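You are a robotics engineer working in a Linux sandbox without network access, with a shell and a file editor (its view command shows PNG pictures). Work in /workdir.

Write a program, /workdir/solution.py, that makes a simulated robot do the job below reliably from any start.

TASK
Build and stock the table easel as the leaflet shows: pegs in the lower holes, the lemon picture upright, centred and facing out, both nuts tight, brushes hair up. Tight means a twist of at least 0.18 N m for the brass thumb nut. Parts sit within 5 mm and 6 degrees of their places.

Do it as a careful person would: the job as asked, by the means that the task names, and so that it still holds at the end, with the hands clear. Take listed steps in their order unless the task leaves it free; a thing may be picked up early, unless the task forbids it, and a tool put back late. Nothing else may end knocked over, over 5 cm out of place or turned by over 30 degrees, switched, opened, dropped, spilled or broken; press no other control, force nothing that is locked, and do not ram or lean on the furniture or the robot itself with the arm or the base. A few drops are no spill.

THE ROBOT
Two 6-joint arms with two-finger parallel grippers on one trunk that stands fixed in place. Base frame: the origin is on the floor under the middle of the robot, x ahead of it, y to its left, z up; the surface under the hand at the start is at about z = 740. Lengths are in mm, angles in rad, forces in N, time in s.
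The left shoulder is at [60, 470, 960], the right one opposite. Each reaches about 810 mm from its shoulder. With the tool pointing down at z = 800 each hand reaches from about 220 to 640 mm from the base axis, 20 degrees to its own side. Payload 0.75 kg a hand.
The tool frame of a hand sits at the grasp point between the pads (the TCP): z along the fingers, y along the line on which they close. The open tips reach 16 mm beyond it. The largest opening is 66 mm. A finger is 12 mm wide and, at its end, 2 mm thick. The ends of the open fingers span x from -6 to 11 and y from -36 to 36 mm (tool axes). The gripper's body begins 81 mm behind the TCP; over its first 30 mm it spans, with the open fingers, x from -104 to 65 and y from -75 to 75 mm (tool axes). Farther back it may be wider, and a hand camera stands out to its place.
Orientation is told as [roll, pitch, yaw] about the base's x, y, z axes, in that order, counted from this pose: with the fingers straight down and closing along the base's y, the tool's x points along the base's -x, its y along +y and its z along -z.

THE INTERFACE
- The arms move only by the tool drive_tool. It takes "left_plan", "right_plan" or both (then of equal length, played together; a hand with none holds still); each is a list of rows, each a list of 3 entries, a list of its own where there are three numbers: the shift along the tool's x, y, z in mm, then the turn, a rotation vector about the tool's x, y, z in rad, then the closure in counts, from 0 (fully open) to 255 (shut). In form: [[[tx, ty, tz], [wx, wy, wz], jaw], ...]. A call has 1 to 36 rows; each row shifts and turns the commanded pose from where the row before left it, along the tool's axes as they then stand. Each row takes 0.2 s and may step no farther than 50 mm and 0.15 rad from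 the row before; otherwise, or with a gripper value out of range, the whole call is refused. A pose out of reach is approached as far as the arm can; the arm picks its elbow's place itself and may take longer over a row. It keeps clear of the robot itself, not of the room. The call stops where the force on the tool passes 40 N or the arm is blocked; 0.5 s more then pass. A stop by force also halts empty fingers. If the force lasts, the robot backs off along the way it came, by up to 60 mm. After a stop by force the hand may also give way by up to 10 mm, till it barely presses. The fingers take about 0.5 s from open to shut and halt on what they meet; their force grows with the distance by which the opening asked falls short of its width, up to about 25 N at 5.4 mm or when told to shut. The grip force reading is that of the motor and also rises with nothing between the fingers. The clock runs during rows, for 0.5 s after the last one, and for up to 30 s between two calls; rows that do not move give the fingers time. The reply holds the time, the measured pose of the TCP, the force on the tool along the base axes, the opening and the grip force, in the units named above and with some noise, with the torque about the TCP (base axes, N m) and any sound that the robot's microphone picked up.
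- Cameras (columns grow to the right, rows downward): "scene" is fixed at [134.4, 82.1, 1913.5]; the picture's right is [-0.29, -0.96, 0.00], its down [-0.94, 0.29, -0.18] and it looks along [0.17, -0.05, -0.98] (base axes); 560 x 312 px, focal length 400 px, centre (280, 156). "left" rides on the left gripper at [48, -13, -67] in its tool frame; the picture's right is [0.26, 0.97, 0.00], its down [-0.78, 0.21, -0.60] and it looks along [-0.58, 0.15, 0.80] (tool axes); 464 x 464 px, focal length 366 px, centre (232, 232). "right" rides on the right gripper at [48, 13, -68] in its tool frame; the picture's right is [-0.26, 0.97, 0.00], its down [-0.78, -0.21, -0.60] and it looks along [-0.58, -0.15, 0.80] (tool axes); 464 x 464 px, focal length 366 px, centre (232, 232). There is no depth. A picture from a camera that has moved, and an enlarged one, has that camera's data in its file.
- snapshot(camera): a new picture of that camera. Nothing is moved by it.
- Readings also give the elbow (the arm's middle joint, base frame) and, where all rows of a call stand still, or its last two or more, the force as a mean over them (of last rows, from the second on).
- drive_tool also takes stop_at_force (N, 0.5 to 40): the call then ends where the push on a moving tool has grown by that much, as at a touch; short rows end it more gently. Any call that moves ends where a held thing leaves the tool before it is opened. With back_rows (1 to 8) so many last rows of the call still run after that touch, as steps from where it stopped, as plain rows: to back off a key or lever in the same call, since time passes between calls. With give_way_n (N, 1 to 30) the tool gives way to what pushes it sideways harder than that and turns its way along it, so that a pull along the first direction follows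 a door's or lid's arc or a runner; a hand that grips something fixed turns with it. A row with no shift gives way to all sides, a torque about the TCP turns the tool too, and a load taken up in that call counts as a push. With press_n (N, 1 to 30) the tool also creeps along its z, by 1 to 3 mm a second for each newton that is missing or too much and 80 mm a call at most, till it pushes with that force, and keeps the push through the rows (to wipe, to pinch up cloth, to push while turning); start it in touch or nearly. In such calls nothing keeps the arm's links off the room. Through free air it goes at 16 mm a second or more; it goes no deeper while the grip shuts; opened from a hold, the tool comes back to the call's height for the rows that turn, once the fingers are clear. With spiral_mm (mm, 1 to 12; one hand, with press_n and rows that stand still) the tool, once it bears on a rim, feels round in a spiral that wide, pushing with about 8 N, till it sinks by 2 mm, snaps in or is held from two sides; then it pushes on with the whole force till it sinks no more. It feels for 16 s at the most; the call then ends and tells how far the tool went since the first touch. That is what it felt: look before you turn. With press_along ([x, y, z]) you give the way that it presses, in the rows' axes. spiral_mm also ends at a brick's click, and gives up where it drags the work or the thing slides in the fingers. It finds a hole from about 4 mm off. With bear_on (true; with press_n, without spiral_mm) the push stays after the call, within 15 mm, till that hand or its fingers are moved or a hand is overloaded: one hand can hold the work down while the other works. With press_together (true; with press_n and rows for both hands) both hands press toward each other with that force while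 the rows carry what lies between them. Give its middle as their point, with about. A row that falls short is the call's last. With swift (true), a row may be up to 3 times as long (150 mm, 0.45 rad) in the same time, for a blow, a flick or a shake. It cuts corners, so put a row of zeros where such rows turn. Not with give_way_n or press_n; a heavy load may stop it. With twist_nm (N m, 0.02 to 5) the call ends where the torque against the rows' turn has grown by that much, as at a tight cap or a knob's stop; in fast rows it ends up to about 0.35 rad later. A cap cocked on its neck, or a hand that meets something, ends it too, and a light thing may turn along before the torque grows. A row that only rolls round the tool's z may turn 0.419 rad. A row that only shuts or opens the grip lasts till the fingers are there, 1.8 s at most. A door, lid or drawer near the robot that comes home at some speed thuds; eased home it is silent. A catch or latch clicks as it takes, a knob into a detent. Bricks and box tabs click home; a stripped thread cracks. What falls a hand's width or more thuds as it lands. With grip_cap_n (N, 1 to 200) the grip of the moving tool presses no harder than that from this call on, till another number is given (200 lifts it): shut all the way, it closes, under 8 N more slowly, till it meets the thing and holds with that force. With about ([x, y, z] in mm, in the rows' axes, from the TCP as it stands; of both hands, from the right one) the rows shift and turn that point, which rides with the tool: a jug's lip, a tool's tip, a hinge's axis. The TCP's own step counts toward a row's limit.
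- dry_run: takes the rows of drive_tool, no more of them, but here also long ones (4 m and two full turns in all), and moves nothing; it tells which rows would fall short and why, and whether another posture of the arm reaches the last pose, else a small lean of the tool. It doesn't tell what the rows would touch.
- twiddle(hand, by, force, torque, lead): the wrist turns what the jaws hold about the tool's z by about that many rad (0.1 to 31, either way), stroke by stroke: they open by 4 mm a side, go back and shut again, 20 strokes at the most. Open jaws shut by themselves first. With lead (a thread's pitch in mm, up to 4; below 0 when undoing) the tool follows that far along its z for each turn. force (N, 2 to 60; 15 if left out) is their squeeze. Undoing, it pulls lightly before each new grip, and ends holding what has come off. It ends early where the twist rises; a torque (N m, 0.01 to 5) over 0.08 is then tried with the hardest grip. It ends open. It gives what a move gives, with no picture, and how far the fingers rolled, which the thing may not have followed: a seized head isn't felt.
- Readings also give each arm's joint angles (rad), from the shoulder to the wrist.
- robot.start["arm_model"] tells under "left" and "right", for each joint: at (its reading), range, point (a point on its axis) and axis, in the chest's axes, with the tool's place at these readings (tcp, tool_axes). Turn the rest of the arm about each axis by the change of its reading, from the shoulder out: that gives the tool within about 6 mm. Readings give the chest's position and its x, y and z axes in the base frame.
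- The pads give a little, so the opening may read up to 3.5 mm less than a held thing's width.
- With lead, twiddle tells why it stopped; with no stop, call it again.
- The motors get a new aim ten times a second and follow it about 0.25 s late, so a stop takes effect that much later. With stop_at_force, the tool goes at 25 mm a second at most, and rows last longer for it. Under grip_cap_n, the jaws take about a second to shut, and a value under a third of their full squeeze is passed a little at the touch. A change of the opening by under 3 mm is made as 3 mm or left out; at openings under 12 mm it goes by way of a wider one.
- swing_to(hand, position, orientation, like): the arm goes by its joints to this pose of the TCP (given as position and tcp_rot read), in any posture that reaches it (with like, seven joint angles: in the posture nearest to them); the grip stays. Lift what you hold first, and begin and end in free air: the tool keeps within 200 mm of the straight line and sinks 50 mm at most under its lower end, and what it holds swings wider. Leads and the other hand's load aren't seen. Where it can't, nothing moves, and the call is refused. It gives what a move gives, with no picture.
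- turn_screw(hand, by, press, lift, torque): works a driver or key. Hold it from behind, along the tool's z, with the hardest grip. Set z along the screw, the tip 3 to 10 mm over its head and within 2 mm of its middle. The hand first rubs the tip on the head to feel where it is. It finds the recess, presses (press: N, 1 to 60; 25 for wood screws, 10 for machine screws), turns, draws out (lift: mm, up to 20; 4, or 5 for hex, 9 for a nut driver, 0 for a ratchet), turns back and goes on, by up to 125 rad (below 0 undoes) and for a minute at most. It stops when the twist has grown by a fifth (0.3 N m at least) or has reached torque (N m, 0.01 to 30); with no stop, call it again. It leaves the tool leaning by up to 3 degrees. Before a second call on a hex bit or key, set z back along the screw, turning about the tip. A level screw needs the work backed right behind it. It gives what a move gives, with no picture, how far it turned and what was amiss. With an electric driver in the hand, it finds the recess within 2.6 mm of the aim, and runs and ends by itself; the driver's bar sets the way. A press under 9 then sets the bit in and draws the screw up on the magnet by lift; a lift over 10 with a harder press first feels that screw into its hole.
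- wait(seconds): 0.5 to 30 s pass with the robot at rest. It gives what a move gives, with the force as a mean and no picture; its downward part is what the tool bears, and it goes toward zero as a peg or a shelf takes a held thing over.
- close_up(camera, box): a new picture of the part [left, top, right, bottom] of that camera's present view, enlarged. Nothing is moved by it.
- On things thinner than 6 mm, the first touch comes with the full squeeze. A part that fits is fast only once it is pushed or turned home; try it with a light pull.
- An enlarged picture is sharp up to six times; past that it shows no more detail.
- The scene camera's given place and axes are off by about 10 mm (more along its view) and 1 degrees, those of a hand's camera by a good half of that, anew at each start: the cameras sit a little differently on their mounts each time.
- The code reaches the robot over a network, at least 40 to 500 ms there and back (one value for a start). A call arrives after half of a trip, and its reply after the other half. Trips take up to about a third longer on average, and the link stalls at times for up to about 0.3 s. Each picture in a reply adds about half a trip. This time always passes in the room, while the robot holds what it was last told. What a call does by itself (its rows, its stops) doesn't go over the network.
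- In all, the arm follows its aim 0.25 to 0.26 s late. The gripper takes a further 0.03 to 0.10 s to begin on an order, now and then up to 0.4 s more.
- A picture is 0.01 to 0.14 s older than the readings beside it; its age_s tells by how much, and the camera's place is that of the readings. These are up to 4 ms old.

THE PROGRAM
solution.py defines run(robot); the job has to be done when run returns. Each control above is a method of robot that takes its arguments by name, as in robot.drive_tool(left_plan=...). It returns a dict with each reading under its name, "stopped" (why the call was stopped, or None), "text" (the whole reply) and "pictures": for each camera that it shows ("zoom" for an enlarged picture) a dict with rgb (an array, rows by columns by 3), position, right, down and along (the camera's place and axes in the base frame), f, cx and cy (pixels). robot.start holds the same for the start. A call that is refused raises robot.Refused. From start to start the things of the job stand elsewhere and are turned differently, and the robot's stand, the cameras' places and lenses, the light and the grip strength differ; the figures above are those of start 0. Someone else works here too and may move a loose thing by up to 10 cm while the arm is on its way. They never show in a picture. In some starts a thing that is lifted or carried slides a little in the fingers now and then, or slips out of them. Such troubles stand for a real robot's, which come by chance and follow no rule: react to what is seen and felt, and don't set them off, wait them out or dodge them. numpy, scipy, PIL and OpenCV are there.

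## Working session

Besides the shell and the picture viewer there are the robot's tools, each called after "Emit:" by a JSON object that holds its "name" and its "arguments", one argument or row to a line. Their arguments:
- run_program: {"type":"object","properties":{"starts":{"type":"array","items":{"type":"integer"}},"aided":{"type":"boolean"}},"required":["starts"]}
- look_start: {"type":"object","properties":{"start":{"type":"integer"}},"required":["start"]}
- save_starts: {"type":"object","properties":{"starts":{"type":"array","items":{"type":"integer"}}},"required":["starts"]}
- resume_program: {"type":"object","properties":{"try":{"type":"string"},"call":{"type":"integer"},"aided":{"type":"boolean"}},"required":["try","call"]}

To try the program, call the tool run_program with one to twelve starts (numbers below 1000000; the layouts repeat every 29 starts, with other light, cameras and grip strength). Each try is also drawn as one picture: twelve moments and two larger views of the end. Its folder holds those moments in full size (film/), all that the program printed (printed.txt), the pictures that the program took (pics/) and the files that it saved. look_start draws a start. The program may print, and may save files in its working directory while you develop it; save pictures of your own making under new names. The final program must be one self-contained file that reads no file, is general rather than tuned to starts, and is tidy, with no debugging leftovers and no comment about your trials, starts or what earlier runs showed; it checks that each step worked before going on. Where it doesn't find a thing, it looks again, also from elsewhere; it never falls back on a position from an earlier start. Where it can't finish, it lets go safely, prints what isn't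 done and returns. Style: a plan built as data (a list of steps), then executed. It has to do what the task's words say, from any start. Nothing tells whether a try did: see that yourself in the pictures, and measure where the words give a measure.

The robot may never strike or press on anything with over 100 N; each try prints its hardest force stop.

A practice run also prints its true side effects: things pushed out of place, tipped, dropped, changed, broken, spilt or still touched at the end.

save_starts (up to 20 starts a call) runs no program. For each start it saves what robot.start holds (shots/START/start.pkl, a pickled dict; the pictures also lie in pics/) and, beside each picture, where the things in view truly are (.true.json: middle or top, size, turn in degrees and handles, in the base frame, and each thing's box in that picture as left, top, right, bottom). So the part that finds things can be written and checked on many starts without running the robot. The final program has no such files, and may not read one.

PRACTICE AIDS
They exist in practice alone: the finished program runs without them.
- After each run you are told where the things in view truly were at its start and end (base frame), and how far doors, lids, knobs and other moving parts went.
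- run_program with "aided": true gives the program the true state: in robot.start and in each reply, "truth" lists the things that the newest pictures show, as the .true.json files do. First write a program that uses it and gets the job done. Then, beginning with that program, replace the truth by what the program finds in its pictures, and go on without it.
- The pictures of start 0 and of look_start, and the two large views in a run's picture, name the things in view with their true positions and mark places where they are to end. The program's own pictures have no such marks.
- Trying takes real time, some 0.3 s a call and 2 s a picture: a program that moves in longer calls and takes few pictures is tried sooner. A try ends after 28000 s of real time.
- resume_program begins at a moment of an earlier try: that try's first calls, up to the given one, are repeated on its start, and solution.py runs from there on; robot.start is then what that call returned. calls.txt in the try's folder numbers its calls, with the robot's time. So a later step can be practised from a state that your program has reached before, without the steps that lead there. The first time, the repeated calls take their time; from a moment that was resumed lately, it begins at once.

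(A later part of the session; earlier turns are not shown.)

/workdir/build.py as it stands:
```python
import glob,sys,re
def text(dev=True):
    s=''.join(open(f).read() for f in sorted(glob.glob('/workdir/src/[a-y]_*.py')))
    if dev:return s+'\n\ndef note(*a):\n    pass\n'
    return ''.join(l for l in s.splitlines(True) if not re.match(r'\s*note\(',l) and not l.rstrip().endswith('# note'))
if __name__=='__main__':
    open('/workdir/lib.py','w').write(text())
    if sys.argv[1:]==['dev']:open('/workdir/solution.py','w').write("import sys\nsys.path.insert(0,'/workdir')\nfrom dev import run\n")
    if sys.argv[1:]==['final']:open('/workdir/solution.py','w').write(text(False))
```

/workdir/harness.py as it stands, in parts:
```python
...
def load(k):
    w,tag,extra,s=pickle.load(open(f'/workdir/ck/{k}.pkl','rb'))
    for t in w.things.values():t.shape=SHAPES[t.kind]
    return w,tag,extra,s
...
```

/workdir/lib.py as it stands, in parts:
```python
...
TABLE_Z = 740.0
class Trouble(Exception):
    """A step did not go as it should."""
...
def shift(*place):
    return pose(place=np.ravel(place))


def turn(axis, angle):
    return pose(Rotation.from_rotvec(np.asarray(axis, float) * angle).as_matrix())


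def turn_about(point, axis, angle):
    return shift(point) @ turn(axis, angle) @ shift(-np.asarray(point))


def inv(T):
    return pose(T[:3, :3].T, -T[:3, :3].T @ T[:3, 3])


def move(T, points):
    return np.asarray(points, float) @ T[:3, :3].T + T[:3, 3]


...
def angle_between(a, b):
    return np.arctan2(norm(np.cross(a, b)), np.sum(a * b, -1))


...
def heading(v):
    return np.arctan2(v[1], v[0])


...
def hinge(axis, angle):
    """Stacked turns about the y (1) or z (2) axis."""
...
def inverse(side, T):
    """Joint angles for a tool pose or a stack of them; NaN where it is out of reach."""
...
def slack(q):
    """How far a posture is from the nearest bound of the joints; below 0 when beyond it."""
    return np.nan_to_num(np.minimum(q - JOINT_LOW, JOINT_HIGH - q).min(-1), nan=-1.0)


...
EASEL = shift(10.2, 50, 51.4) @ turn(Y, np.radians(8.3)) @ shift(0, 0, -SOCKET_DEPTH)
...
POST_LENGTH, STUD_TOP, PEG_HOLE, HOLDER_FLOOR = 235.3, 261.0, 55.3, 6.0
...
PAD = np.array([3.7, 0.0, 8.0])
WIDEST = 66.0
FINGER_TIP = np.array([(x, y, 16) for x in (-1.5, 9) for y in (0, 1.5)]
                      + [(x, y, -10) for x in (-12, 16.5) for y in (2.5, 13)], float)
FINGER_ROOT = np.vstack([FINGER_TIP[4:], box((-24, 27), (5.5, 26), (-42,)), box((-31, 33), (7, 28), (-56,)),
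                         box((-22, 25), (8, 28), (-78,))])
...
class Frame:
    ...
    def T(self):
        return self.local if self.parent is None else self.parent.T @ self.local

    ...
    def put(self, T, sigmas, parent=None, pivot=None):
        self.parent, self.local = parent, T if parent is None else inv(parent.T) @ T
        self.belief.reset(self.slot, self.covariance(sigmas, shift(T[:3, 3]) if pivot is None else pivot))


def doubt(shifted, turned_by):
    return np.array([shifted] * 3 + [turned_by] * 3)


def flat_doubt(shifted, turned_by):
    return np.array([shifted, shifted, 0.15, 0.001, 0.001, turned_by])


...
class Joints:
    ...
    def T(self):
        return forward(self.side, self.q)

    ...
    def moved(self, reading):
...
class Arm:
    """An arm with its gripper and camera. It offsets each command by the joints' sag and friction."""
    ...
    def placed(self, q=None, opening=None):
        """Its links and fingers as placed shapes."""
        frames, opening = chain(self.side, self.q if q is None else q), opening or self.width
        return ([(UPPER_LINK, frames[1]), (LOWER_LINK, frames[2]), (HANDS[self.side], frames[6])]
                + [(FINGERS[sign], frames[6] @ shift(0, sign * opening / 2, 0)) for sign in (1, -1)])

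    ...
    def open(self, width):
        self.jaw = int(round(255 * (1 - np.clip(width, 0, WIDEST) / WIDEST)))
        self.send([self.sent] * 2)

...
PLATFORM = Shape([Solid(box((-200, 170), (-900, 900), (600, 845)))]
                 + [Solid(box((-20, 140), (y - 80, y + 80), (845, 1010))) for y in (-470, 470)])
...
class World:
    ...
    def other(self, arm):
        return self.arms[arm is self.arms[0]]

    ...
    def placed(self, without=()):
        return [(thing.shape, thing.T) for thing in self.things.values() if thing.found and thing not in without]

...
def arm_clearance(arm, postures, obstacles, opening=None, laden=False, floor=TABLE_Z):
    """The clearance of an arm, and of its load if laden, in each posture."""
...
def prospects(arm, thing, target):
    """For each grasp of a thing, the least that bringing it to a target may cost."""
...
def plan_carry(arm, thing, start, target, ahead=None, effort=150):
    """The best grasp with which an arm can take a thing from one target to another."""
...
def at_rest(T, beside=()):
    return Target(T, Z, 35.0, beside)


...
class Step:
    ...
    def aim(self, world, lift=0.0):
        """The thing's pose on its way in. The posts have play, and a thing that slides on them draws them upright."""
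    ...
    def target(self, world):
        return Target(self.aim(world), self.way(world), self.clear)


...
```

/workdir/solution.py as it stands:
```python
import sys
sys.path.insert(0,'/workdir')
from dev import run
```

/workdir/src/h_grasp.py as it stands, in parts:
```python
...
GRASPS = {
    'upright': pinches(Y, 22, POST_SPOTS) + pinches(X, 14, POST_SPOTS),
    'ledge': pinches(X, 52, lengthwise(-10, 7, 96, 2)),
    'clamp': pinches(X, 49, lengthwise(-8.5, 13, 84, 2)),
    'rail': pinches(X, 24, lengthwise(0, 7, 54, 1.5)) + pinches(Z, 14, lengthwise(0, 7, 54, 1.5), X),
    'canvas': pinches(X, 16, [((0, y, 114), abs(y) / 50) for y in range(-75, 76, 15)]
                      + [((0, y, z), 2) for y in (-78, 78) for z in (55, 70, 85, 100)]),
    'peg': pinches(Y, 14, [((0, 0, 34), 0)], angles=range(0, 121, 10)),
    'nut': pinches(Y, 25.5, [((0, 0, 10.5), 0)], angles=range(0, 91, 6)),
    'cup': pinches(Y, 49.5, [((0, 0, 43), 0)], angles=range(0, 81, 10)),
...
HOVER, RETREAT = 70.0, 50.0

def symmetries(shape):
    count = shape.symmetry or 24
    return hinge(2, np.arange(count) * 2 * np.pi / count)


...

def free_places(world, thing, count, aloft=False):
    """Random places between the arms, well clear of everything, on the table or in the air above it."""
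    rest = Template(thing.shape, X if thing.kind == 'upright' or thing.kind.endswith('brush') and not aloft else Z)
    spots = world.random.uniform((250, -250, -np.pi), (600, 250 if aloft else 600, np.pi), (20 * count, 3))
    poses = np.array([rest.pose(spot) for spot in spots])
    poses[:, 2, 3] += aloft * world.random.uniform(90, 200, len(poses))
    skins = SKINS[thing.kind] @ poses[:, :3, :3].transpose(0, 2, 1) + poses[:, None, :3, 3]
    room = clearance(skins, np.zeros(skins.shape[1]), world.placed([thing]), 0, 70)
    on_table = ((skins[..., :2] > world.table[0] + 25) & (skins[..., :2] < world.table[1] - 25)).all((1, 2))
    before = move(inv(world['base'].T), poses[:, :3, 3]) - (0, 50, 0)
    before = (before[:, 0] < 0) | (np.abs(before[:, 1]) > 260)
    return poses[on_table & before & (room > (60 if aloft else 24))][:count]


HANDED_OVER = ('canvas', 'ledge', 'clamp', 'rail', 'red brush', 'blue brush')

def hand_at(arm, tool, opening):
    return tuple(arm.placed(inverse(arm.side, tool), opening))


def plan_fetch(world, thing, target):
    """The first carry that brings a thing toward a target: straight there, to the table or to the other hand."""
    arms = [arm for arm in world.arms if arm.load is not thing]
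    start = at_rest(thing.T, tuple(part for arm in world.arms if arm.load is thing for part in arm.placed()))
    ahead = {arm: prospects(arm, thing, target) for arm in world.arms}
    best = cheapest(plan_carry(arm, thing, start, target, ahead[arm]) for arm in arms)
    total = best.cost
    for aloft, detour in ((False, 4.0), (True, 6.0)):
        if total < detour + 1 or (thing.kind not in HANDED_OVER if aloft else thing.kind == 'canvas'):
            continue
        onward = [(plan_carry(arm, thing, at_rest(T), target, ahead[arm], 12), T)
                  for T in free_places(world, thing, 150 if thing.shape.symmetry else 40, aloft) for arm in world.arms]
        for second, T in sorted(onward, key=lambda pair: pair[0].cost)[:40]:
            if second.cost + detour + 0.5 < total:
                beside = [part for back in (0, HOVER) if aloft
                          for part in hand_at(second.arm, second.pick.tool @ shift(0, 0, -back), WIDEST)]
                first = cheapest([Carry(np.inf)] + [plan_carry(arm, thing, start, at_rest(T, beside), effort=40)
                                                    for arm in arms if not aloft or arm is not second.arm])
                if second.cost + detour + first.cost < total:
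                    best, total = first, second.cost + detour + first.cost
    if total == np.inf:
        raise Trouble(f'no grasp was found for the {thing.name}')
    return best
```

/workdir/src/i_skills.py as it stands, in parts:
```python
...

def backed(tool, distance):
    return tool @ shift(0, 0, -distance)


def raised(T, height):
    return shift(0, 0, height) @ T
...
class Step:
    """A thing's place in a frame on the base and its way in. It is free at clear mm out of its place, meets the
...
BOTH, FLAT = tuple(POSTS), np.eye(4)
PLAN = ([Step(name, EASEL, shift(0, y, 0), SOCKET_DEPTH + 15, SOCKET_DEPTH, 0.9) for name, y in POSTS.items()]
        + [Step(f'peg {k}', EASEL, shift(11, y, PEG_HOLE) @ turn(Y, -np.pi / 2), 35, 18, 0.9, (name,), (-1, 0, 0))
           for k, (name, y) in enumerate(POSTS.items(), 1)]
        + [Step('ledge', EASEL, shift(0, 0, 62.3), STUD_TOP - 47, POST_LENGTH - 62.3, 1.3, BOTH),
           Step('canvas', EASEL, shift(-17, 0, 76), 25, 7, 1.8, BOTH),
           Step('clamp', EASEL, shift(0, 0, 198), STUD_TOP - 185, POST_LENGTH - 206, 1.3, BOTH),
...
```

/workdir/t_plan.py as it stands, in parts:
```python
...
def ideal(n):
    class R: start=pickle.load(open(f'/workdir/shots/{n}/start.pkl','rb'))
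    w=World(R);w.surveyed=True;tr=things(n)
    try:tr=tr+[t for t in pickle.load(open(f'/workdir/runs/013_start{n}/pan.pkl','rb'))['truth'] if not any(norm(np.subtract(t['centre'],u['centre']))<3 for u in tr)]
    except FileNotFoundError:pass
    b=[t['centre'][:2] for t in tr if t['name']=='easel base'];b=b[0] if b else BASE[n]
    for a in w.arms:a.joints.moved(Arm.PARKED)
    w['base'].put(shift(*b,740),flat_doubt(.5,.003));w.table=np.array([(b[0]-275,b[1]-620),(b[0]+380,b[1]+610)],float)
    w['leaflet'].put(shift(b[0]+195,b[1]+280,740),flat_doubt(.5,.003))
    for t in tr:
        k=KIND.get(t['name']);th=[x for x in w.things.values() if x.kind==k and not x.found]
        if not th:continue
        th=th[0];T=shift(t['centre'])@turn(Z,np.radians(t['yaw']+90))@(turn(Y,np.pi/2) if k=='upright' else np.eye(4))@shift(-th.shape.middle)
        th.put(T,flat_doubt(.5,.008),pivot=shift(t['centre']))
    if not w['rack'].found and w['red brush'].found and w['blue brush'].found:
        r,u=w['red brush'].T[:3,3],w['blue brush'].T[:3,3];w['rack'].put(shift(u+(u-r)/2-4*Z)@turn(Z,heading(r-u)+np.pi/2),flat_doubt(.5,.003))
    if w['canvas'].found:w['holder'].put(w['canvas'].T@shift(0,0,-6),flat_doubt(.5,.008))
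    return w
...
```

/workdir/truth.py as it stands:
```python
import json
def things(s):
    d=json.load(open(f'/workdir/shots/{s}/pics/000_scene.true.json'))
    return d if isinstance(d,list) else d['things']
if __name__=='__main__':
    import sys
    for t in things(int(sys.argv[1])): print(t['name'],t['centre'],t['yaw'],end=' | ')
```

View /workdir/runs/029_start4/film.png

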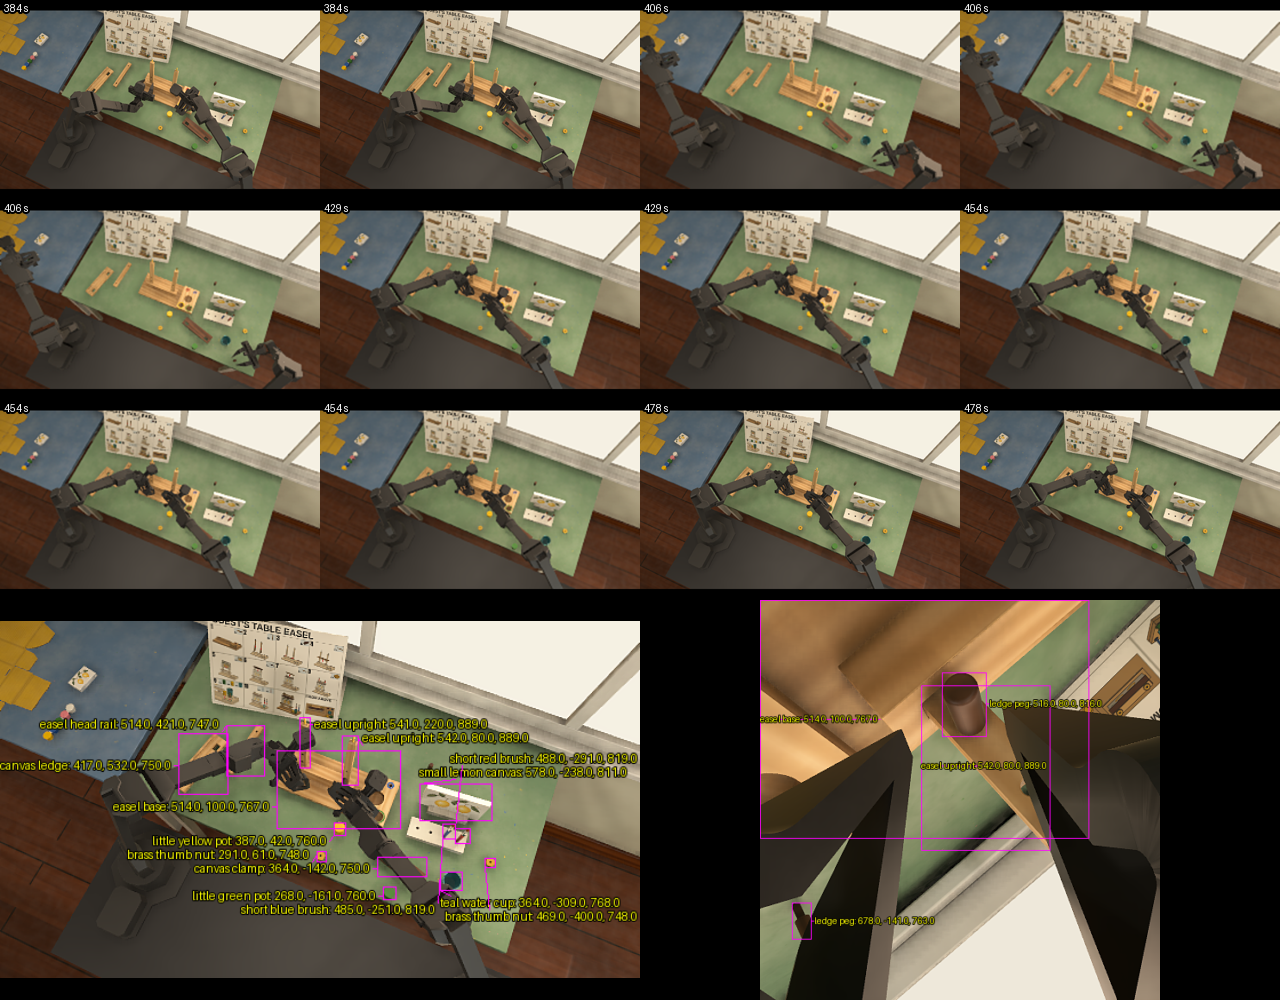

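```bash
cd /workdir; cat > /tmp/a.py <<'E'
import sys;sys.path.insert(0,'/workdir')
from rp import *
w,tag,f,s=load('477.9_0.56_0.96')
for t in w.things.values():print(t.name,t.T[:3,3],np.degrees(heading(t.T[:3,0])) if t.kind!='upright' else '')
th=w['peg 2'];tg=PLAN[3].target(w)
for arm in w.arms:
    ah=prospects(arm,th,tg);print(arm.name,ah)
    c=plan_carry(arm,th,at_rest(th.T),tg,ah);print(c.cost)
    c=plan_carry(arm,th,at_rest(th.T),at_rest(shift(380,-200,740)));print(c.cost, c.pick and c.pick.tool)
E
OMP_NUM_THREADS=1 python3 /tmp/a.py
```

```text
base [509.86 101.33 738.97] 0.18072921219385513
leaflet [734.28 407.93 740.74] 11.073085051313026
canvas [ 575.5  -236.96  745.92] 5.376566311241449
holder [ 575.11 -236.95  739.85] 5.268973964591102
rack [ 481.27 -229.94  739.79] 4.405327191422403
ledge [406.95 524.23 739.96] -102.64563696881126
upright 1 [514.51  81.55 759.15] 
upright 2 [515.85 222.57 758.56] 
rail [507.8  423.37 739.54] -95.99498635071339
clamp [ 352.81 -139.17  739.99] 163.56495983884147
cup [ 361.44 -310.01  739.95] 156.32099577057926
yellow pot [383.2   42.74 739.67] -71.5114864121264
green pot [ 264.   -160.68  739.98] -175.58530996039602
red brush [ 485.65 -288.57  744.08] -64.51577925279226
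blue brush [ 481.58 -246.51  743.9 ] -130.6389611727886
nut 1 [286.69  61.13 739.29] -92.65094172486334
nut 2 [ 467.44 -399.75  739.72] 134.33472562521237
peg 1 [535.34  81.66 812.24] -94.29383184841333
peg 2 [ 675.41 -138.62  739.73] -32.085916579047925
left [0.   0.   0.   0.   0.   0.   0.   0.   0.   0.   0.   0.   0.   0.   0.   0.   0.   0.    inf 0.11  inf  inf  inf  inf  inf  inf]
inf
inf None
right [inf inf inf inf inf inf inf inf inf inf inf inf inf inf inf inf inf inf inf inf inf inf inf inf inf inf]
inf
inf None
```

```bash
cd /workdir; cat t_canvas.py; cat > /tmp/a.py <<'E'
import sys;sys.path.insert(0,'/workdir')
from t_plan import *
for n in range(20):
    try:w=ideal(n)
    except Exception as e:print(n,'err',e);continue
    def p(k):
        t=w[k]
        if not t.found:return '?'
        m=t.middle
        return '%d,%d'%(m[0],m[1])+(',%d'%np.degrees(heading(t.T[:3,2 if t.kind=='upright' else 0])) if t.shape.symmetry else '')
    print(n,*[k[:3]+' '+p(k) for k in ('base','canvas','rack','peg 1','peg 2','nut 1','nut 2','clamp','cup','green pot','yellow pot','ledge','rail')],sep='|')
E
OMP_NUM_THREADS=1 python3 /tmp/a.py; python3 - <<'E'
import pickle
s=pickle.load(open('/workdir/shots/0/start.pkl','rb'))
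print([j['range'] for j in s['arm_model']['right']['joints']] if 'joints' in s['arm_model']['right'] else s['arm_model']['right'])
E
```

```text
from t_plan import *
import glob,json
for n in range(20):
    tr=[t for t in things(n)]
    try:tr+=pickle.load(open(f'/workdir/runs/013_start{n}/pan.pkl','rb'))['truth']
    except FileNotFoundError:pass
    c=[t for t in tr if 'lemon' in t['name']];b=[t['centre'][:2] for t in tr if t['name']=='easel base']
    if not c:print(n,b[:1],'?');continue
    c=c[0];T0=shift(c['centre'])@turn(Z,np.radians(c['yaw']+90))@shift(0,0,-65)
    G=GRASPS['canvas'];best=[]
    class A:side=-1.0
    for d in (0,20,35,60,90,120,160):
      for ps in (0,12,22,35,50):
        ok=0
        for sg in (1,-1):
          for b_ in np.arange(8)*np.pi/4:
            T=shift(d*np.cos(b_),d*np.sin(b_),0)@T0@turn(Z,sg*np.radians(ps))
            tools=T@G.T;tools=tools[tools[:,2,2]<0.05]
            st=ways_out(A,tools,Z,30,30)[1]
            if st.min()<2.2:ok=1
        if ok:best.append((d,ps));break
      if ok and ps==0:break
    print(n,b[:1],c['centre'][:2],c['yaw'],best)
0|bas 464,50,0|can 517,-252,8|rac 408,-322,11|peg 596,-169|peg 471,-458|nut 249,67|nut 299,-487|cla 360,-188,92|cup 292,-23|gre 300,-276|yel 317,138|led 369,493,119|rai 394,390,89
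1|bas 514,100,0|can 596,-269,3|rac 476,-251,-13|peg 703,-193|peg ?|nut 349,37|nut 403,-38|cla 330,169,13|cup 348,-261|gre 384,-190|yel 525,-116|led 402,607,-114|rai 374,459,112
2|bas 514,100,0|can 701,-142,36|rac 466,-263,-4|peg 504,-401|peg 369,-394|nut 551,-269|nut 719,-286|cla 385,-131,87|cup 304,-241|gre 378,-228|yel 297,2|led 454,450,97|rai 547,597,-68
3|bas 514,100,0|can 703,-208,3|rac 487,-269,4|peg 475,-390|peg 376,67|nut 575,-387|nut 347,-250|cla 406,-127,91|cup 318,-356|gre 315,167|yel 393,-63|led 464,555,-83|rai 461,462,-78
4|bas 514,100,0|can 578,-238,5|rac 484,-231,4|peg ?|peg ?|nut 291,61|nut 469,-400|cla 364,-142,163|cup 364,-309|gre 268,-161|yel 387,42|led 417,532,-103|rai 514,421,84
5|bas 564,150,0|can 630,-140,-6|rac 502,-228,-19|peg 424,6|peg 412,-224|nut 436,80|nut 461,-367|cla 428,-79,92|cup 328,-239|gre 381,66|yel 402,-377|led 428,641,128|rai 583,492,89
6|bas 564,150,0|can 706,-135,29|rac 472,-194,-13|peg 568,-70|peg 546,-304|nut 629,-266|nut 617,-98|cla 398,231,-171|cup 589,-377|gre 373,-232|yel 382,-315|led 462,496,-85|rai 537,674,-77
7|bas 514,50,0|can 691,-140,17|rac 496,-279,4|peg 658,-323|peg 413,-402|nut 362,-62|nut 353,-380|cla 344,-231,-145|cup 327,-476|gre 451,-491|yel 482,-402|led 490,553,82|rai 388,424,112
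8|bas 514,0,0|can 661,-322,-4|rac 470,-353,15|peg ?|peg ?|nut 359,-513|nut 328,-444|cla 359,-50,-15|cup 427,-527|gre 286,-226|yel 662,-193|led 493,493,-70|rai 493,389,-82
9|bas 514,150,0|can 635,-165,10|rac 476,-233,6|peg 497,-73|peg ?|nut 328,-274|nut 570,-56|cla 371,-94,97|cup 385,-327|gre 336,-180|yel 608,-312|led 385,648,-126|rai 404,490,-95
10|bas 514,150,0|can 637,-125,-36|rac 473,-239,0|peg 396,163|peg ?|nut 540,-402|nut 316,111|cla 388,-88,92|cup 379,-238|gre 406,-157|yel 306,-159|led 519,507,-103|rai 471,703,72
11|bas 564,50,0|can 744,-158,-25|rac 533,-297,8|peg 455,-106|peg 392,-511|nut 444,-316|nut 360,-218|cla 393,101,-34|cup 589,-440|gre 449,-198|yel 389,-150|led 448,477,-108|rai 494,390,89
12|bas 464,-50,0|can 562,-412,1|rac 417,-334,5|peg 339,-321|peg 593,-109|nut 493,-368|nut 301,-292|cla 324,17,4|cup 324,-605|gre 294,-437|yel 331,-117|led 438,421,115|rai 306,314,87
13 err 13
14|bas 514,150,0|can 694,-109,8|rac 470,-208,2|peg 627,-170|peg 277,-48|nut 380,-148|nut 640,-349|cla 362,93,21|cup 361,-286|gre 342,-404|yel 329,-63|led 385,620,-113|rai 451,491,-109
15|bas 614,50,0|can 683,-279,-31|rac 569,-315,0|peg 672,-414|peg ?|nut 447,-100|nut 480,-400|cla 489,-184,89|cup 397,-487|gre 497,-285|yel 413,21|led 565,524,86|rai 569,379,-96
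16|bas 514,200,0|can 662,-68,12|rac 430,-186,1|peg 632,205|peg 524,-74|nut 635,66|nut 345,-260|cla 360,-45,82|cup 307,-156|gre 323,136|yel 627,-300|led 403,685,0|rai 461,545,-91
17 err 17
18 err 18
19 err 19
{'at': [0.37717, 0.01361, 0.0, 1.58371, 0.00227, 1.56329, 0.37228], 'range': [[-3.05433, 3.05433], [-1.81514, 1.22173], [0.0, 0.0], [0.03491, 3.10669], [-3.05433, 3.05433], [-1.8326, 2.19911], [-3.05433, 3.05433]], 'point': [[60.0, -470.0, -48.1], [60.0, -470.0, 0.0], [60.0, -470.0, 0.0], [119.2, -446.6, 299.2], [305.0, -372.9, 293.8], [398.0, -336.1, 291.2], [396.0, -336.6, 186.5]], 'axis': [[0.0, 0.0, 1.0], [-0.3683, 0.9297, 0.0], [0.0, 0.0, 0.0], [-0.3683, 0.9297, 0.0], [0.9294, 0.3681, -0.0266], [-0.3682, 0.9297, 0.0022], [-0.0186, -0.005, -0.9998]], 'slides': [False, False, False, False, False, False, False], 'tcp': [394.4, -337.1, 91.5], 'tool_axes': [[-0.9998, -0.004, 0.0178], [-0.0041, 1.0, -0.0049], [-0.0178, -0.005, -0.9998]]}
```

```bash
cd /workdir; python3 - <<'E'
import re
p='src/h_grasp.py';s=open(p).read()
a=s.index("def symmetries(shape):");b=s.index("def free_places(")
new='''def symmetries(shape, count=24):
    count = shape.symmetry or count
    return hinge(2, np.arange(count) * 2 * np.pi / count)


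def ways(arm, open_tools, back, tools, direction, distance):
    """Postures on the open hand's way, backward from some tool poses, and on the laden hand's way, along a
    direction from others; and the strain of each pair of ways."""
    shares = np.linspace(0, 1, 4 + int(distance / 50))[:, None]
    poses = np.concatenate([np.repeat(T[..., None, :, :], count, -3)
                            for T, count in ((open_tools, 4), (tools, len(shares)))], -3)
    poses[..., :4, :3, 3] -= np.array([[1], [0.6], [0.25], [0]]) * back * open_tools[..., None, :3, 2]
    poses[..., 4:, :3, 3] += shares * distance * direction
    postures = inverse(arm.side, poses)
    room = slack(postures).min(-1)
    fine = (room > 0.02) & (np.abs(np.diff(postures, axis=-2)).max((-1, -2)) < 0.7)
    return postures, np.where(fine, 3 * np.square(np.maximum(1 - room / 0.35, 0)), np.inf)


def roomiest(arm, postures, width, obstacles, itself, spare=(7, 12, 18, 28)):
    """The opening that leaves most room on the way to or from a grasp, and the cost of that little room."""
    floor, best = TABLE_Z - 5, (np.inf, None)
    laden = arm_clearance(arm, postures[4:], obstacles, width, floor=floor).min()
    for opening in np.unique(np.minimum(np.add(width, spare), WIDEST)) if laden > 1 else ():
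        room = min(laden, arm_clearance(arm, postures[:4], obstacles + [itself], opening, floor=floor).min())
        cost = np.square(max(7 - room, 0)) / 8 - opening / 100 if room > 1 else np.inf
        if cost > best[0] or cost == np.inf:
            break
        best = cost, opening
    return best


@dataclass
class Station:
    """Where a tool takes or leaves a thing, and how wide it opens there."""
    cost: float
    tool: np.ndarray
    opening: float


@dataclass
class Target:
    """Where a thing is to go, the straight way by which it comes in, seen from there, and what will be beside it."""
    T: np.ndarray
    out: np.ndarray
    distance: float
    beside: tuple = ()

    def obstacles(self, world, thing):
        return world.placed([thing]) + [(PLATFORM, np.eye(4)), *self.beside]

    def ways(self, arm, tools):
        return ways(arm, tools, RETREAT, tools, self.out, self.distance)


def drop_station(arm, thing, grasp, width, target):
    """The best way to bring a thing, held by that grasp, to a target."""
    tools, obstacles = target.T @ symmetries(thing.shape) @ grasp, target.obstacles(arm.world, thing)
    postures, strain = target.ways(arm, tools)
    stations = [Station(np.inf, None, 0)]
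    for k in np.argsort(strain):
        if strain[k] - 0.6 < min(station.cost for station in stations):
            cost, opening = roomiest(arm, postures[k], width, obstacles, (thing.shape, target.T))
            stations.append(Station(cost + strain[k], tools[k], opening))
    return cheapest(stations)


def prospects(arm, thing, target):
    """For each grasp of a thing, the least that bringing it to a target may cost."""
    grasps = GRASPS[thing.kind]
    postures, strain = target.ways(arm, target.T @ symmetries(thing.shape)[:, None] @ grasps.T)
    some = strain < np.inf
    if some.any():
        room = arm_clearance(arm, postures[some][:, 4], target.obstacles(arm.world, thing), grasps.width.min() + 7,
                             floor=TABLE_Z - 5)
        strain[some] += np.where(room > 1, 0, np.inf)
    return strain.min(0)


def off_the_table(tools):
    """How much some tool poses have to be raised for the fingers to clear the table."""
    lowest = (np.vstack([FINGER_TIP, FINGER_ROOT])[:, ::2] @ tools[:, 2, :3:2].T).min(0) + tools[:, 2, 3]
    return np.maximum(TABLE_Z + 2 - lowest, 0)


def tipped(lean):
    """A canvas that is too far for an upright hand is pulled forward by its top, so that its holder tips."""
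    return turn_about((-30, 0, -HOLDER_FLOOR), Y, -lean)


def forked(lean):
    """How the open hand is set against a grasp to reach over the top of a canvas that it is going to tip."""
    return turn_about((8, 0, 130), Y, -1.6 * lean) @ shift(-20 * (lean > 0), 0, 0)


@dataclass
class Carry:
    """One arm's way of taking a thing to a target."""
    cost: float
    arm: Arm = None
    grasp: np.ndarray = None
    width: float = 0.0
    opening: float = 0.0
    lean: float = 0.0
    target: Target = None


def plan_carry(arm, thing, start, target, ahead=None, thorough=True, lean=0.0):
    """The best grasp with which an arm can take a thing from one target to another."""
    grasps, turns, best = GRASPS[thing.kind], symmetries(thing.shape, 72 if thorough else 18), Carry(np.inf)
    ahead = prospects(arm, thing, target) if ahead is None else ahead
    which = np.flatnonzero(ahead < np.inf)
    tools = (start.T @ turns[:, None] @ grasps.T[which]).reshape(-1, 4, 4)
    rise = off_the_table(tools)
    tools[:, 2, 3] += rise
    some = np.flatnonzero((rise < 6.5) & (np.abs(tools[:, 2, 1]) < 0.2) & (tools[:, 2, 2] < 0.3))
    which, held, rise = np.tile(which, len(turns))[some], inv(start.T) @ tools[some], rise[some]
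    postures, strain = ways(arm, start.T @ forked(lean) @ held, HOVER, start.T @ tipped(lean) @ held,
                            move(turn(start.T[:3, 1], -lean), start.out), start.distance)
    costs = grasps.cost[which] + np.square(rise / 4) + np.square(lean / 0.35) + strain
    obstacles, spare = start.obstacles(arm.world, thing), {'spare': WIDEST} if lean else {}
    for k in np.argsort(costs + ahead[which])[:None if thorough else 12]:
        width, least = grasps.width[which[k]], ahead[which[k]]
        if costs[k] + least - 0.3 >= best.cost:
            break
        cost, opening = roomiest(arm, postures[k], width, obstacles, (thing.shape, start.T), **spare)
        if cost + costs[k] + least - 0.2 < best.cost:
            cost += costs[k] + drop_station(arm, thing, held[k], width, target).cost
            best = cheapest([best, Carry(cost, arm, held[k], width, opening, lean, target)])
    return best


def cheapest(choices):
    return min(choices, key=lambda choice: choice.cost)


def at_rest(T, beside=()):
    return Target(T, Z, 35.0, beside)


'''
s=s[:a]+new+s[b:]
a=s.index("def plan_fetch(")
s=s[:a]+'''def plan_pick(arms, thing, target, ahead=None):
    """The best carry of a thing from where it is by one of some arms."""
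    world = arms[0].world
    start = at_rest(thing.T, tuple(part for arm in world.arms if arm.load is thing for part in arm.placed()))
    leans = (0, 0.15, 0.25, 0.35, 0.43, 0.5) if world['holder'].parent is thing else (0,)
    ahead = ahead or {arm: prospects(arm, thing, target) for arm in arms}
    return cheapest([Carry(np.inf)] + [plan_carry(arm, thing, start, target, ahead[arm], lean=lean)
                                       for arm in arms if arm.load is not thing for lean in leans])


def plan_relay(world, thing, target, ahead, aloft):
    """The whole cost and the first carry of a way to a target by the table or through the air."""
    onward = [(plan_carry(arm, thing, at_rest(T), target, ahead[arm], thorough=False), T)
              for T in free_places(world, thing, 150 if thing.shape.symmetry else 40, aloft) for arm in world.arms]
    total, best = np.inf, None
    for second, T in sorted(onward, key=lambda pair: pair[0].cost)[:30]:
        if second.cost + (0.5 if best is None else 0.6 * best.cost + 0.5) < total:
            beside = [part for back in (0, HOVER) if aloft
                      for part in hand_at(second.arm, backed(T @ second.grasp, back), WIDEST)]
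            first = plan_pick([world.other(second.arm)] if aloft else world.arms, thing, at_rest(T, beside))
            if first.cost + second.cost < total:
                total, best = first.cost + second.cost, first
    return total, best


def plan_fetch(world, thing, target):
    """The first carry that brings a thing toward a target: straight there, to the table or to the other hand."""
    ahead = {arm: prospects(arm, thing, target) for arm in world.arms}
    best = plan_pick(world.arms, thing, target, ahead)
    total = best.cost
    for aloft, detour in ((False, 4.0), (True, 6.0)):
        if total > detour + 1 and (thing.kind in HANDED_OVER if aloft else thing.kind != 'canvas'):
            cost, first = plan_relay(world, thing, target, ahead, aloft)
            if cost + detour < total:
                total, best = cost + detour, first
    if total == np.inf:
        raise Trouble(f'no grasp was found for the {thing.name}')
    return best
'''
s=s.replace("def hand_at(arm","def backed(tool, distance):\n    return tool @ shift(0, 0, -distance)\n\n\ndef hand_at(arm")
s=s.replace("angles=range(0, 121, 10)),\n    'nut'","angles=range(0, 121, 6)),\n    'nut'")
open(p,'w').write(s)
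p='src/i_skills.py';s=open(p).read()
s=s.replace("def backed(tool, distance):\n    return tool @ shift(0, 0, -distance)\n\n\n","")
open(p,'w').write(s)
p='t_plan.py';s=open(p).read()
a=s.index("GOALS=")
s=s[:a].replace("w['holder'].put(w['canvas'].T@shift(0,0,-6),flat_doubt(.5,.008))","w['holder'].put(w['canvas'].T@shift(0,0,-6),flat_doubt(.5,.008),w['canvas'])")+'''if __name__=='__main__':
  only=[a for a in sys.argv[1:] if not a.isdigit()]
  for n in [int(a) for a in sys.argv[1:] if a.isdigit()]:
    w=ideal(n);out=[];t0=time.time()
    for step in PLAN:
        name=step.thing;th=w[name];tg=step.target(w);s='';t1=time.time()
        try:
            while th.found and len(s)<30 and (not only or th.kind.split()[-1] in only):
                c=plan_fetch(w,th,tg);s+=f'{c.arm.name[0].upper()}{c.cost:.1f}/{np.degrees(angle_between((th.T@c.grasp)[:3,2],-Z)):.0f}'+(f'L{c.lean}' if c.lean else '')
                if w['holder'].parent is th:w['holder'].put(w['holder'].T,doubt(1,.01))
                if c.target is tg:break
                for a in w.arms:a.load=None;a.joints.moved(Arm.PARKED)
                if c.target.beside:
                    st=drop_station(c.arm,th,c.grasp,c.width,c.target);c.arm.joints.moved(inverse(c.arm.side,st.tool));c.arm.load=th;c.arm.width=c.width;s+='^'
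                th.put(c.target.T,doubt(1,.01));s+='>'
        except Trouble:s+='FAIL'
        if w['holder'].parent is th:w['holder'].put(w['holder'].T,doubt(1,.01))
        for a in w.arms:a.load=None;a.joints.moved(Arm.PARKED)
        if s:out.append(name[:3]+' '+s+(' %ds'%(time.time()-t1) if time.time()-t1>10 else ''))
        th.put(tg.T,doubt(1,.01))
    print(n,w['base'].T[:2,3],*out,round(time.time()-t0),sep='|',flush=True)
'''
open(p,'w').write(s)
E
python3 build.py; export OMP_NUM_THREADS=1; (timeout 560 python3 t_plan.py 0 2 4 6 8 10 12 14 16 canvas peg > /tmp/o1 2>&1 &  timeout 560 python3 t_plan.py 1 3 5 7 9 11 15 canvas peg >/tmp/o2 2>&1; wait); cat /tmp/o1 /tmp/o2
```

```text
0|[464.  50.]|peg FAIL 15s|peg R-0.8/30>L-0.8/36 27s|can R-0.2/60^>FAIL 15s|58
2|[514. 100.]|peg R0.6/36|peg R-0.7/36>L-0.7/60 12s|can FAIL|20
4|[514. 100.]|can R-0.1/60^>FAIL|7
6|[564. 150.]|peg R-0.5/36>L-0.8/24|peg R0.3/54>L-0.8/0|can FAIL|10
8|[514.   0.]|can FAIL|1
10|[514. 150.]|peg L-0.8/24|can R0.1/60^>L-0.4/30|4
12|[464. -50.]|peg R-0.8/36|peg R-0.0/36|can FAIL|3
14|[514. 150.]|peg R2.3/42|peg L-0.8/24|can R3.0/30L0.43^>L-0.4/30|8
16|[514. 200.]|peg FAIL 40s|peg L1.9/48|can R2.7/30L0.35^>L-0.3/30|47
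1|[514. 100.]|peg FAIL 11s|can R-0.1/60L0.15^>FAIL|20
3|[514. 100.]|peg R0.5/36|peg L-0.8/24|can R1.9/30L0.35^>L-0.3/30 11s|12
5|[564. 150.]|peg L-0.8/24|peg R-0.8/24>L-0.8/18|can FAIL|9
7|[514.  50.]|peg R-0.3/36|peg R-0.8/36>L-0.8/12 12s|can R4.0/30L0.43^>L2.6/40|19
9|[514. 150.]|peg L1.1/42|can R1.5/50L0.25^>L-0.4/30 10s|11
11|[564.  50.]|peg R0.3/42|peg R-0.1/42>L-0.4/12|can FAIL|9
15|[614.  50.]|peg R3.5/54|can FAIL|2
```

```bash
cd /workdir; python3 - <<'E'
p='src/h_grasp.py';s=open(p).read()
s=s.replace("""    start = at_rest(thing.T, tuple(part for arm in world.arms if arm.load is thing for part in arm.placed()))
""","""    start = at_rest(thing.T, [part for arm in world.arms if arm.load is thing for part in arm.placed()])
""")
s=s.replace("    return Target(T, Z, 35.0, beside)","    return Target(T, Z, 0.0 if beside else 35.0, beside)")
open(p,'w').write(s)
E
python3 build.py; cat > /tmp/a.py <<'E'
import sys;sys.path.insert(0,'/workdir')
from t_plan import *
for n in (2,5,6,8,11,12,15,7):
    w=ideal(n)
    for step in PLAN[:5]:w[step.thing].put(step.aim(w),doubt(1,.01))
    th=w['canvas'];tg=PLAN[5].target(w);G=GRASPS['canvas']
    print(n,w['base'].T[:2,3])
    for arm in w.arms:
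        ah=prospects(arm,th,tg);ok=[]
        for k in np.flatnonzero(ah<np.inf):
            c=drop_station(arm,th,G.T[k],16,tg).cost
            if c<np.inf:
                p=move(G.T[k],PAD);ok.append((round(c,1),int(round(p[1])),int(round(p[2])),int(round(np.degrees(np.arctan2(G.T[k][1,2],-G.T[k][2,2]))))))
        print(' ',arm.name,(ah<np.inf).sum(),len(ok),sorted(ok)[:6])
    c=plan_pick(w.arms,th,at_rest(shift(420,-60,880),[(PLATFORM,np.eye(4))]));print('  pick',c.cost,c.lean)
E
OMP_NUM_THREADS=1 python3 /tmp/a.py | sed 's/np.float64//g'
```

```text
2 [514. 100.]
  left 7 5 [((-0.1), -15, 114, -30), ((0.1), -45, 114, -40), ((0.2), -30, 114, -30), ((1.4), -45, 114, -30), ((5.3), 0, 114, -20)]
  right 0 0 []
  pick 3.8838825429031973 0.5
5 [564. 150.]
  left 2 0 []
  right 0 0 []
  pick -0.6306366485093153 0.15
6 [564. 150.]
  left 2 0 []
  right 0 0 []
  pick 3.8215242181648446 0.5
8 [514.   0.]
  left 1 0 []
  right 0 0 []
  pick -0.7161549744187339 0.15
11 [564.  50.]
  left 0 0 []
  right 0 0 []
  pick 1.2416328827282563 0.15
12 [464. -50.]
  left 1 0 []
  right 1 0 []
  pick -0.88 0
15 [614.  50.]
  left 0 0 []
  right 0 0 []
  pick -0.779021582345041 0
7 [514.  50.]
  left 3 1 [((1.8), -45, 114, -40)]
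  right 0 0 []
  pick 1.5890680318134613 0.43
```

```bash
cd /workdir; python3 - <<'E'
p='src/i_skills.py';s=open(p).read()
s=s.replace("Step('canvas', EASEL, shift(-17, 0, 76), 25, 7, 1.8, BOTH)","Step('canvas', EASEL, shift(-18, 0, 77) @ turn(Y, -0.14), 25, 7, 1.8, BOTH)")
open(p,'w').write(s)
p='t_plan.py';s=open(p).read()
s=s.replace("        th.put(tg.T,doubt(1,.01))","        th.put(tg.T@(turn(Y,.16) if name=='canvas' else np.eye(4)),doubt(1,.01))")
open(p,'w').write(s)
E
python3 build.py; export OMP_NUM_THREADS=1; (timeout 560 python3 t_plan.py 0 2 4 6 8 10 12 14 16  > /tmp/o1 2>&1 &  timeout 560 python3 t_plan.py 1 3 5 7 9 11 15  >/tmp/o2 2>&1; wait); cat /tmp/o1 /tmp/o2
```

```text
0|[464.  50.]|upr L-0.2/0|upr L-0.1/0|peg FAIL 13s|peg R-0.8/30>L-0.8/36 16s|led L-0.6/0>L4.5/40 23s|can R1.4/70L0.15|cla R-0.5/20^>L-0.8/50 21s|rai L1.4/40|nut L-1.0/42|nut R-1.1/12>L-0.4/30|gre R-0.6/0|yel L0.5/30 33s|cup R-1.3/20|red R-0.8/30|blu R-0.8/20|120
2|[514. 100.]|upr L-0.2/0|upr L0.1/10|peg R0.6/36|peg R-0.7/36>L-0.7/60 10s|led L-0.7/0>L4.5/50 22s|can FAIL|cla R2.4/30>L-0.5/50|rai L-0.5/0>L0.5/50|nut R-0.2/36>L-1.1/54|nut R0.7/42>L-1.1/54|gre R-0.0/10 40s|yel L-0.1/60 48s|cup R-0.3/50|red R-0.3/70|blu R-0.7/40|151
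4|[514. 100.]|upr L-0.2/0|upr L0.1/10|led L-0.7/0>L4.4/40 16s|can R2.2/70L0.15|cla R-0.5/20^>L-0.8/50 13s|rai L-0.5/0>L0.5/50|nut L-1.1/54|nut R-0.8/18>L-0.4/54|gre R-0.0/10 61s|yel L-0.1/60 22s|cup R-1.1/50|red R-0.3/70|blu R-0.7/40|125
6|[564. 150.]|upr L0.0/0|upr L0.1/10|peg R-0.5/36>L-0.8/24|peg R0.3/54>L-0.8/0|led L-0.6/0>L5.6/60 14s|can FAIL|cla L-1.3/20>L1.1/60|rai FAIL 28s|nut R1.1/42>L-1.1/54|nut R1.0/42>L-1.1/54|gre R0.0/60 12s|yel R1.9/40|cup R0.3/50|red R3.9/70|blu R0.5/50|95
1|[514. 100.]|upr L-0.2/0|upr L0.1/10|peg FAIL 12s|led L-0.7/0>L4.5/50 19s|can R2.3/70L0.15|cla L0.5/40|rai L3.1/40|nut L-1.1/54|nut L-0.8/30|gre R-0.3/60 36s|yel R0.5/30 30s|cup R-1.1/50|red R-0.4/70|blu R-0.7/40|102
3|[514. 100.]|upr L-0.1/0|upr L0.1/10|peg R0.5/36|peg L-0.8/24|led L-0.7/0>L4.9/50 17s|can R1.4/40L0.35^>L1.0/20 18s|cla R0.9/10^>L-0.0/60 14s|rai L2.8/40|nut R-0.5/54>L-1.1/54|nut R-1.1/12>L-1.0/54|gre L0.1/60|yel L0.1/60 49s|cup R-0.6/50|red R-0.4/70|blu R-0.8/40|117
5|[564. 150.]|upr L-0.2/0|upr L0.3/10|peg L-0.8/24|peg R-0.8/24>L-0.8/18 13s|led L-0.7/0>L5.6/60 25s|can R-0.2/60L0.15^>L1.2/70 10s|cla R0.0/10^>L-0.2/70 11s|rai FAIL 20s|nut L-0.8/54|nut R1.1/48>L-1.1/54|gre L0.1/60|yel R1.9/40|cup R0.6/50|red R3.9/70|blu R0.7/50|100
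7|[514.  50.]|upr L0.0/0|upr L-0.2/0|peg R-0.3/36|peg R-0.8/36>L-0.8/12 10s|led L5.5/40|can R3.0/20L0.43^>L-0.8/20 15s|cla R-1.0/30>L-0.3/50|rai L-0.5/0>L1.7/50 12s|nut L-0.9/54|nut R-1.1/12>L-1.1/54|gre R-0.3/60 121s|yel R-0.0/10 38s|cup R-1.3/30|red R-0.7/40|blu R-0.8/40|219
```

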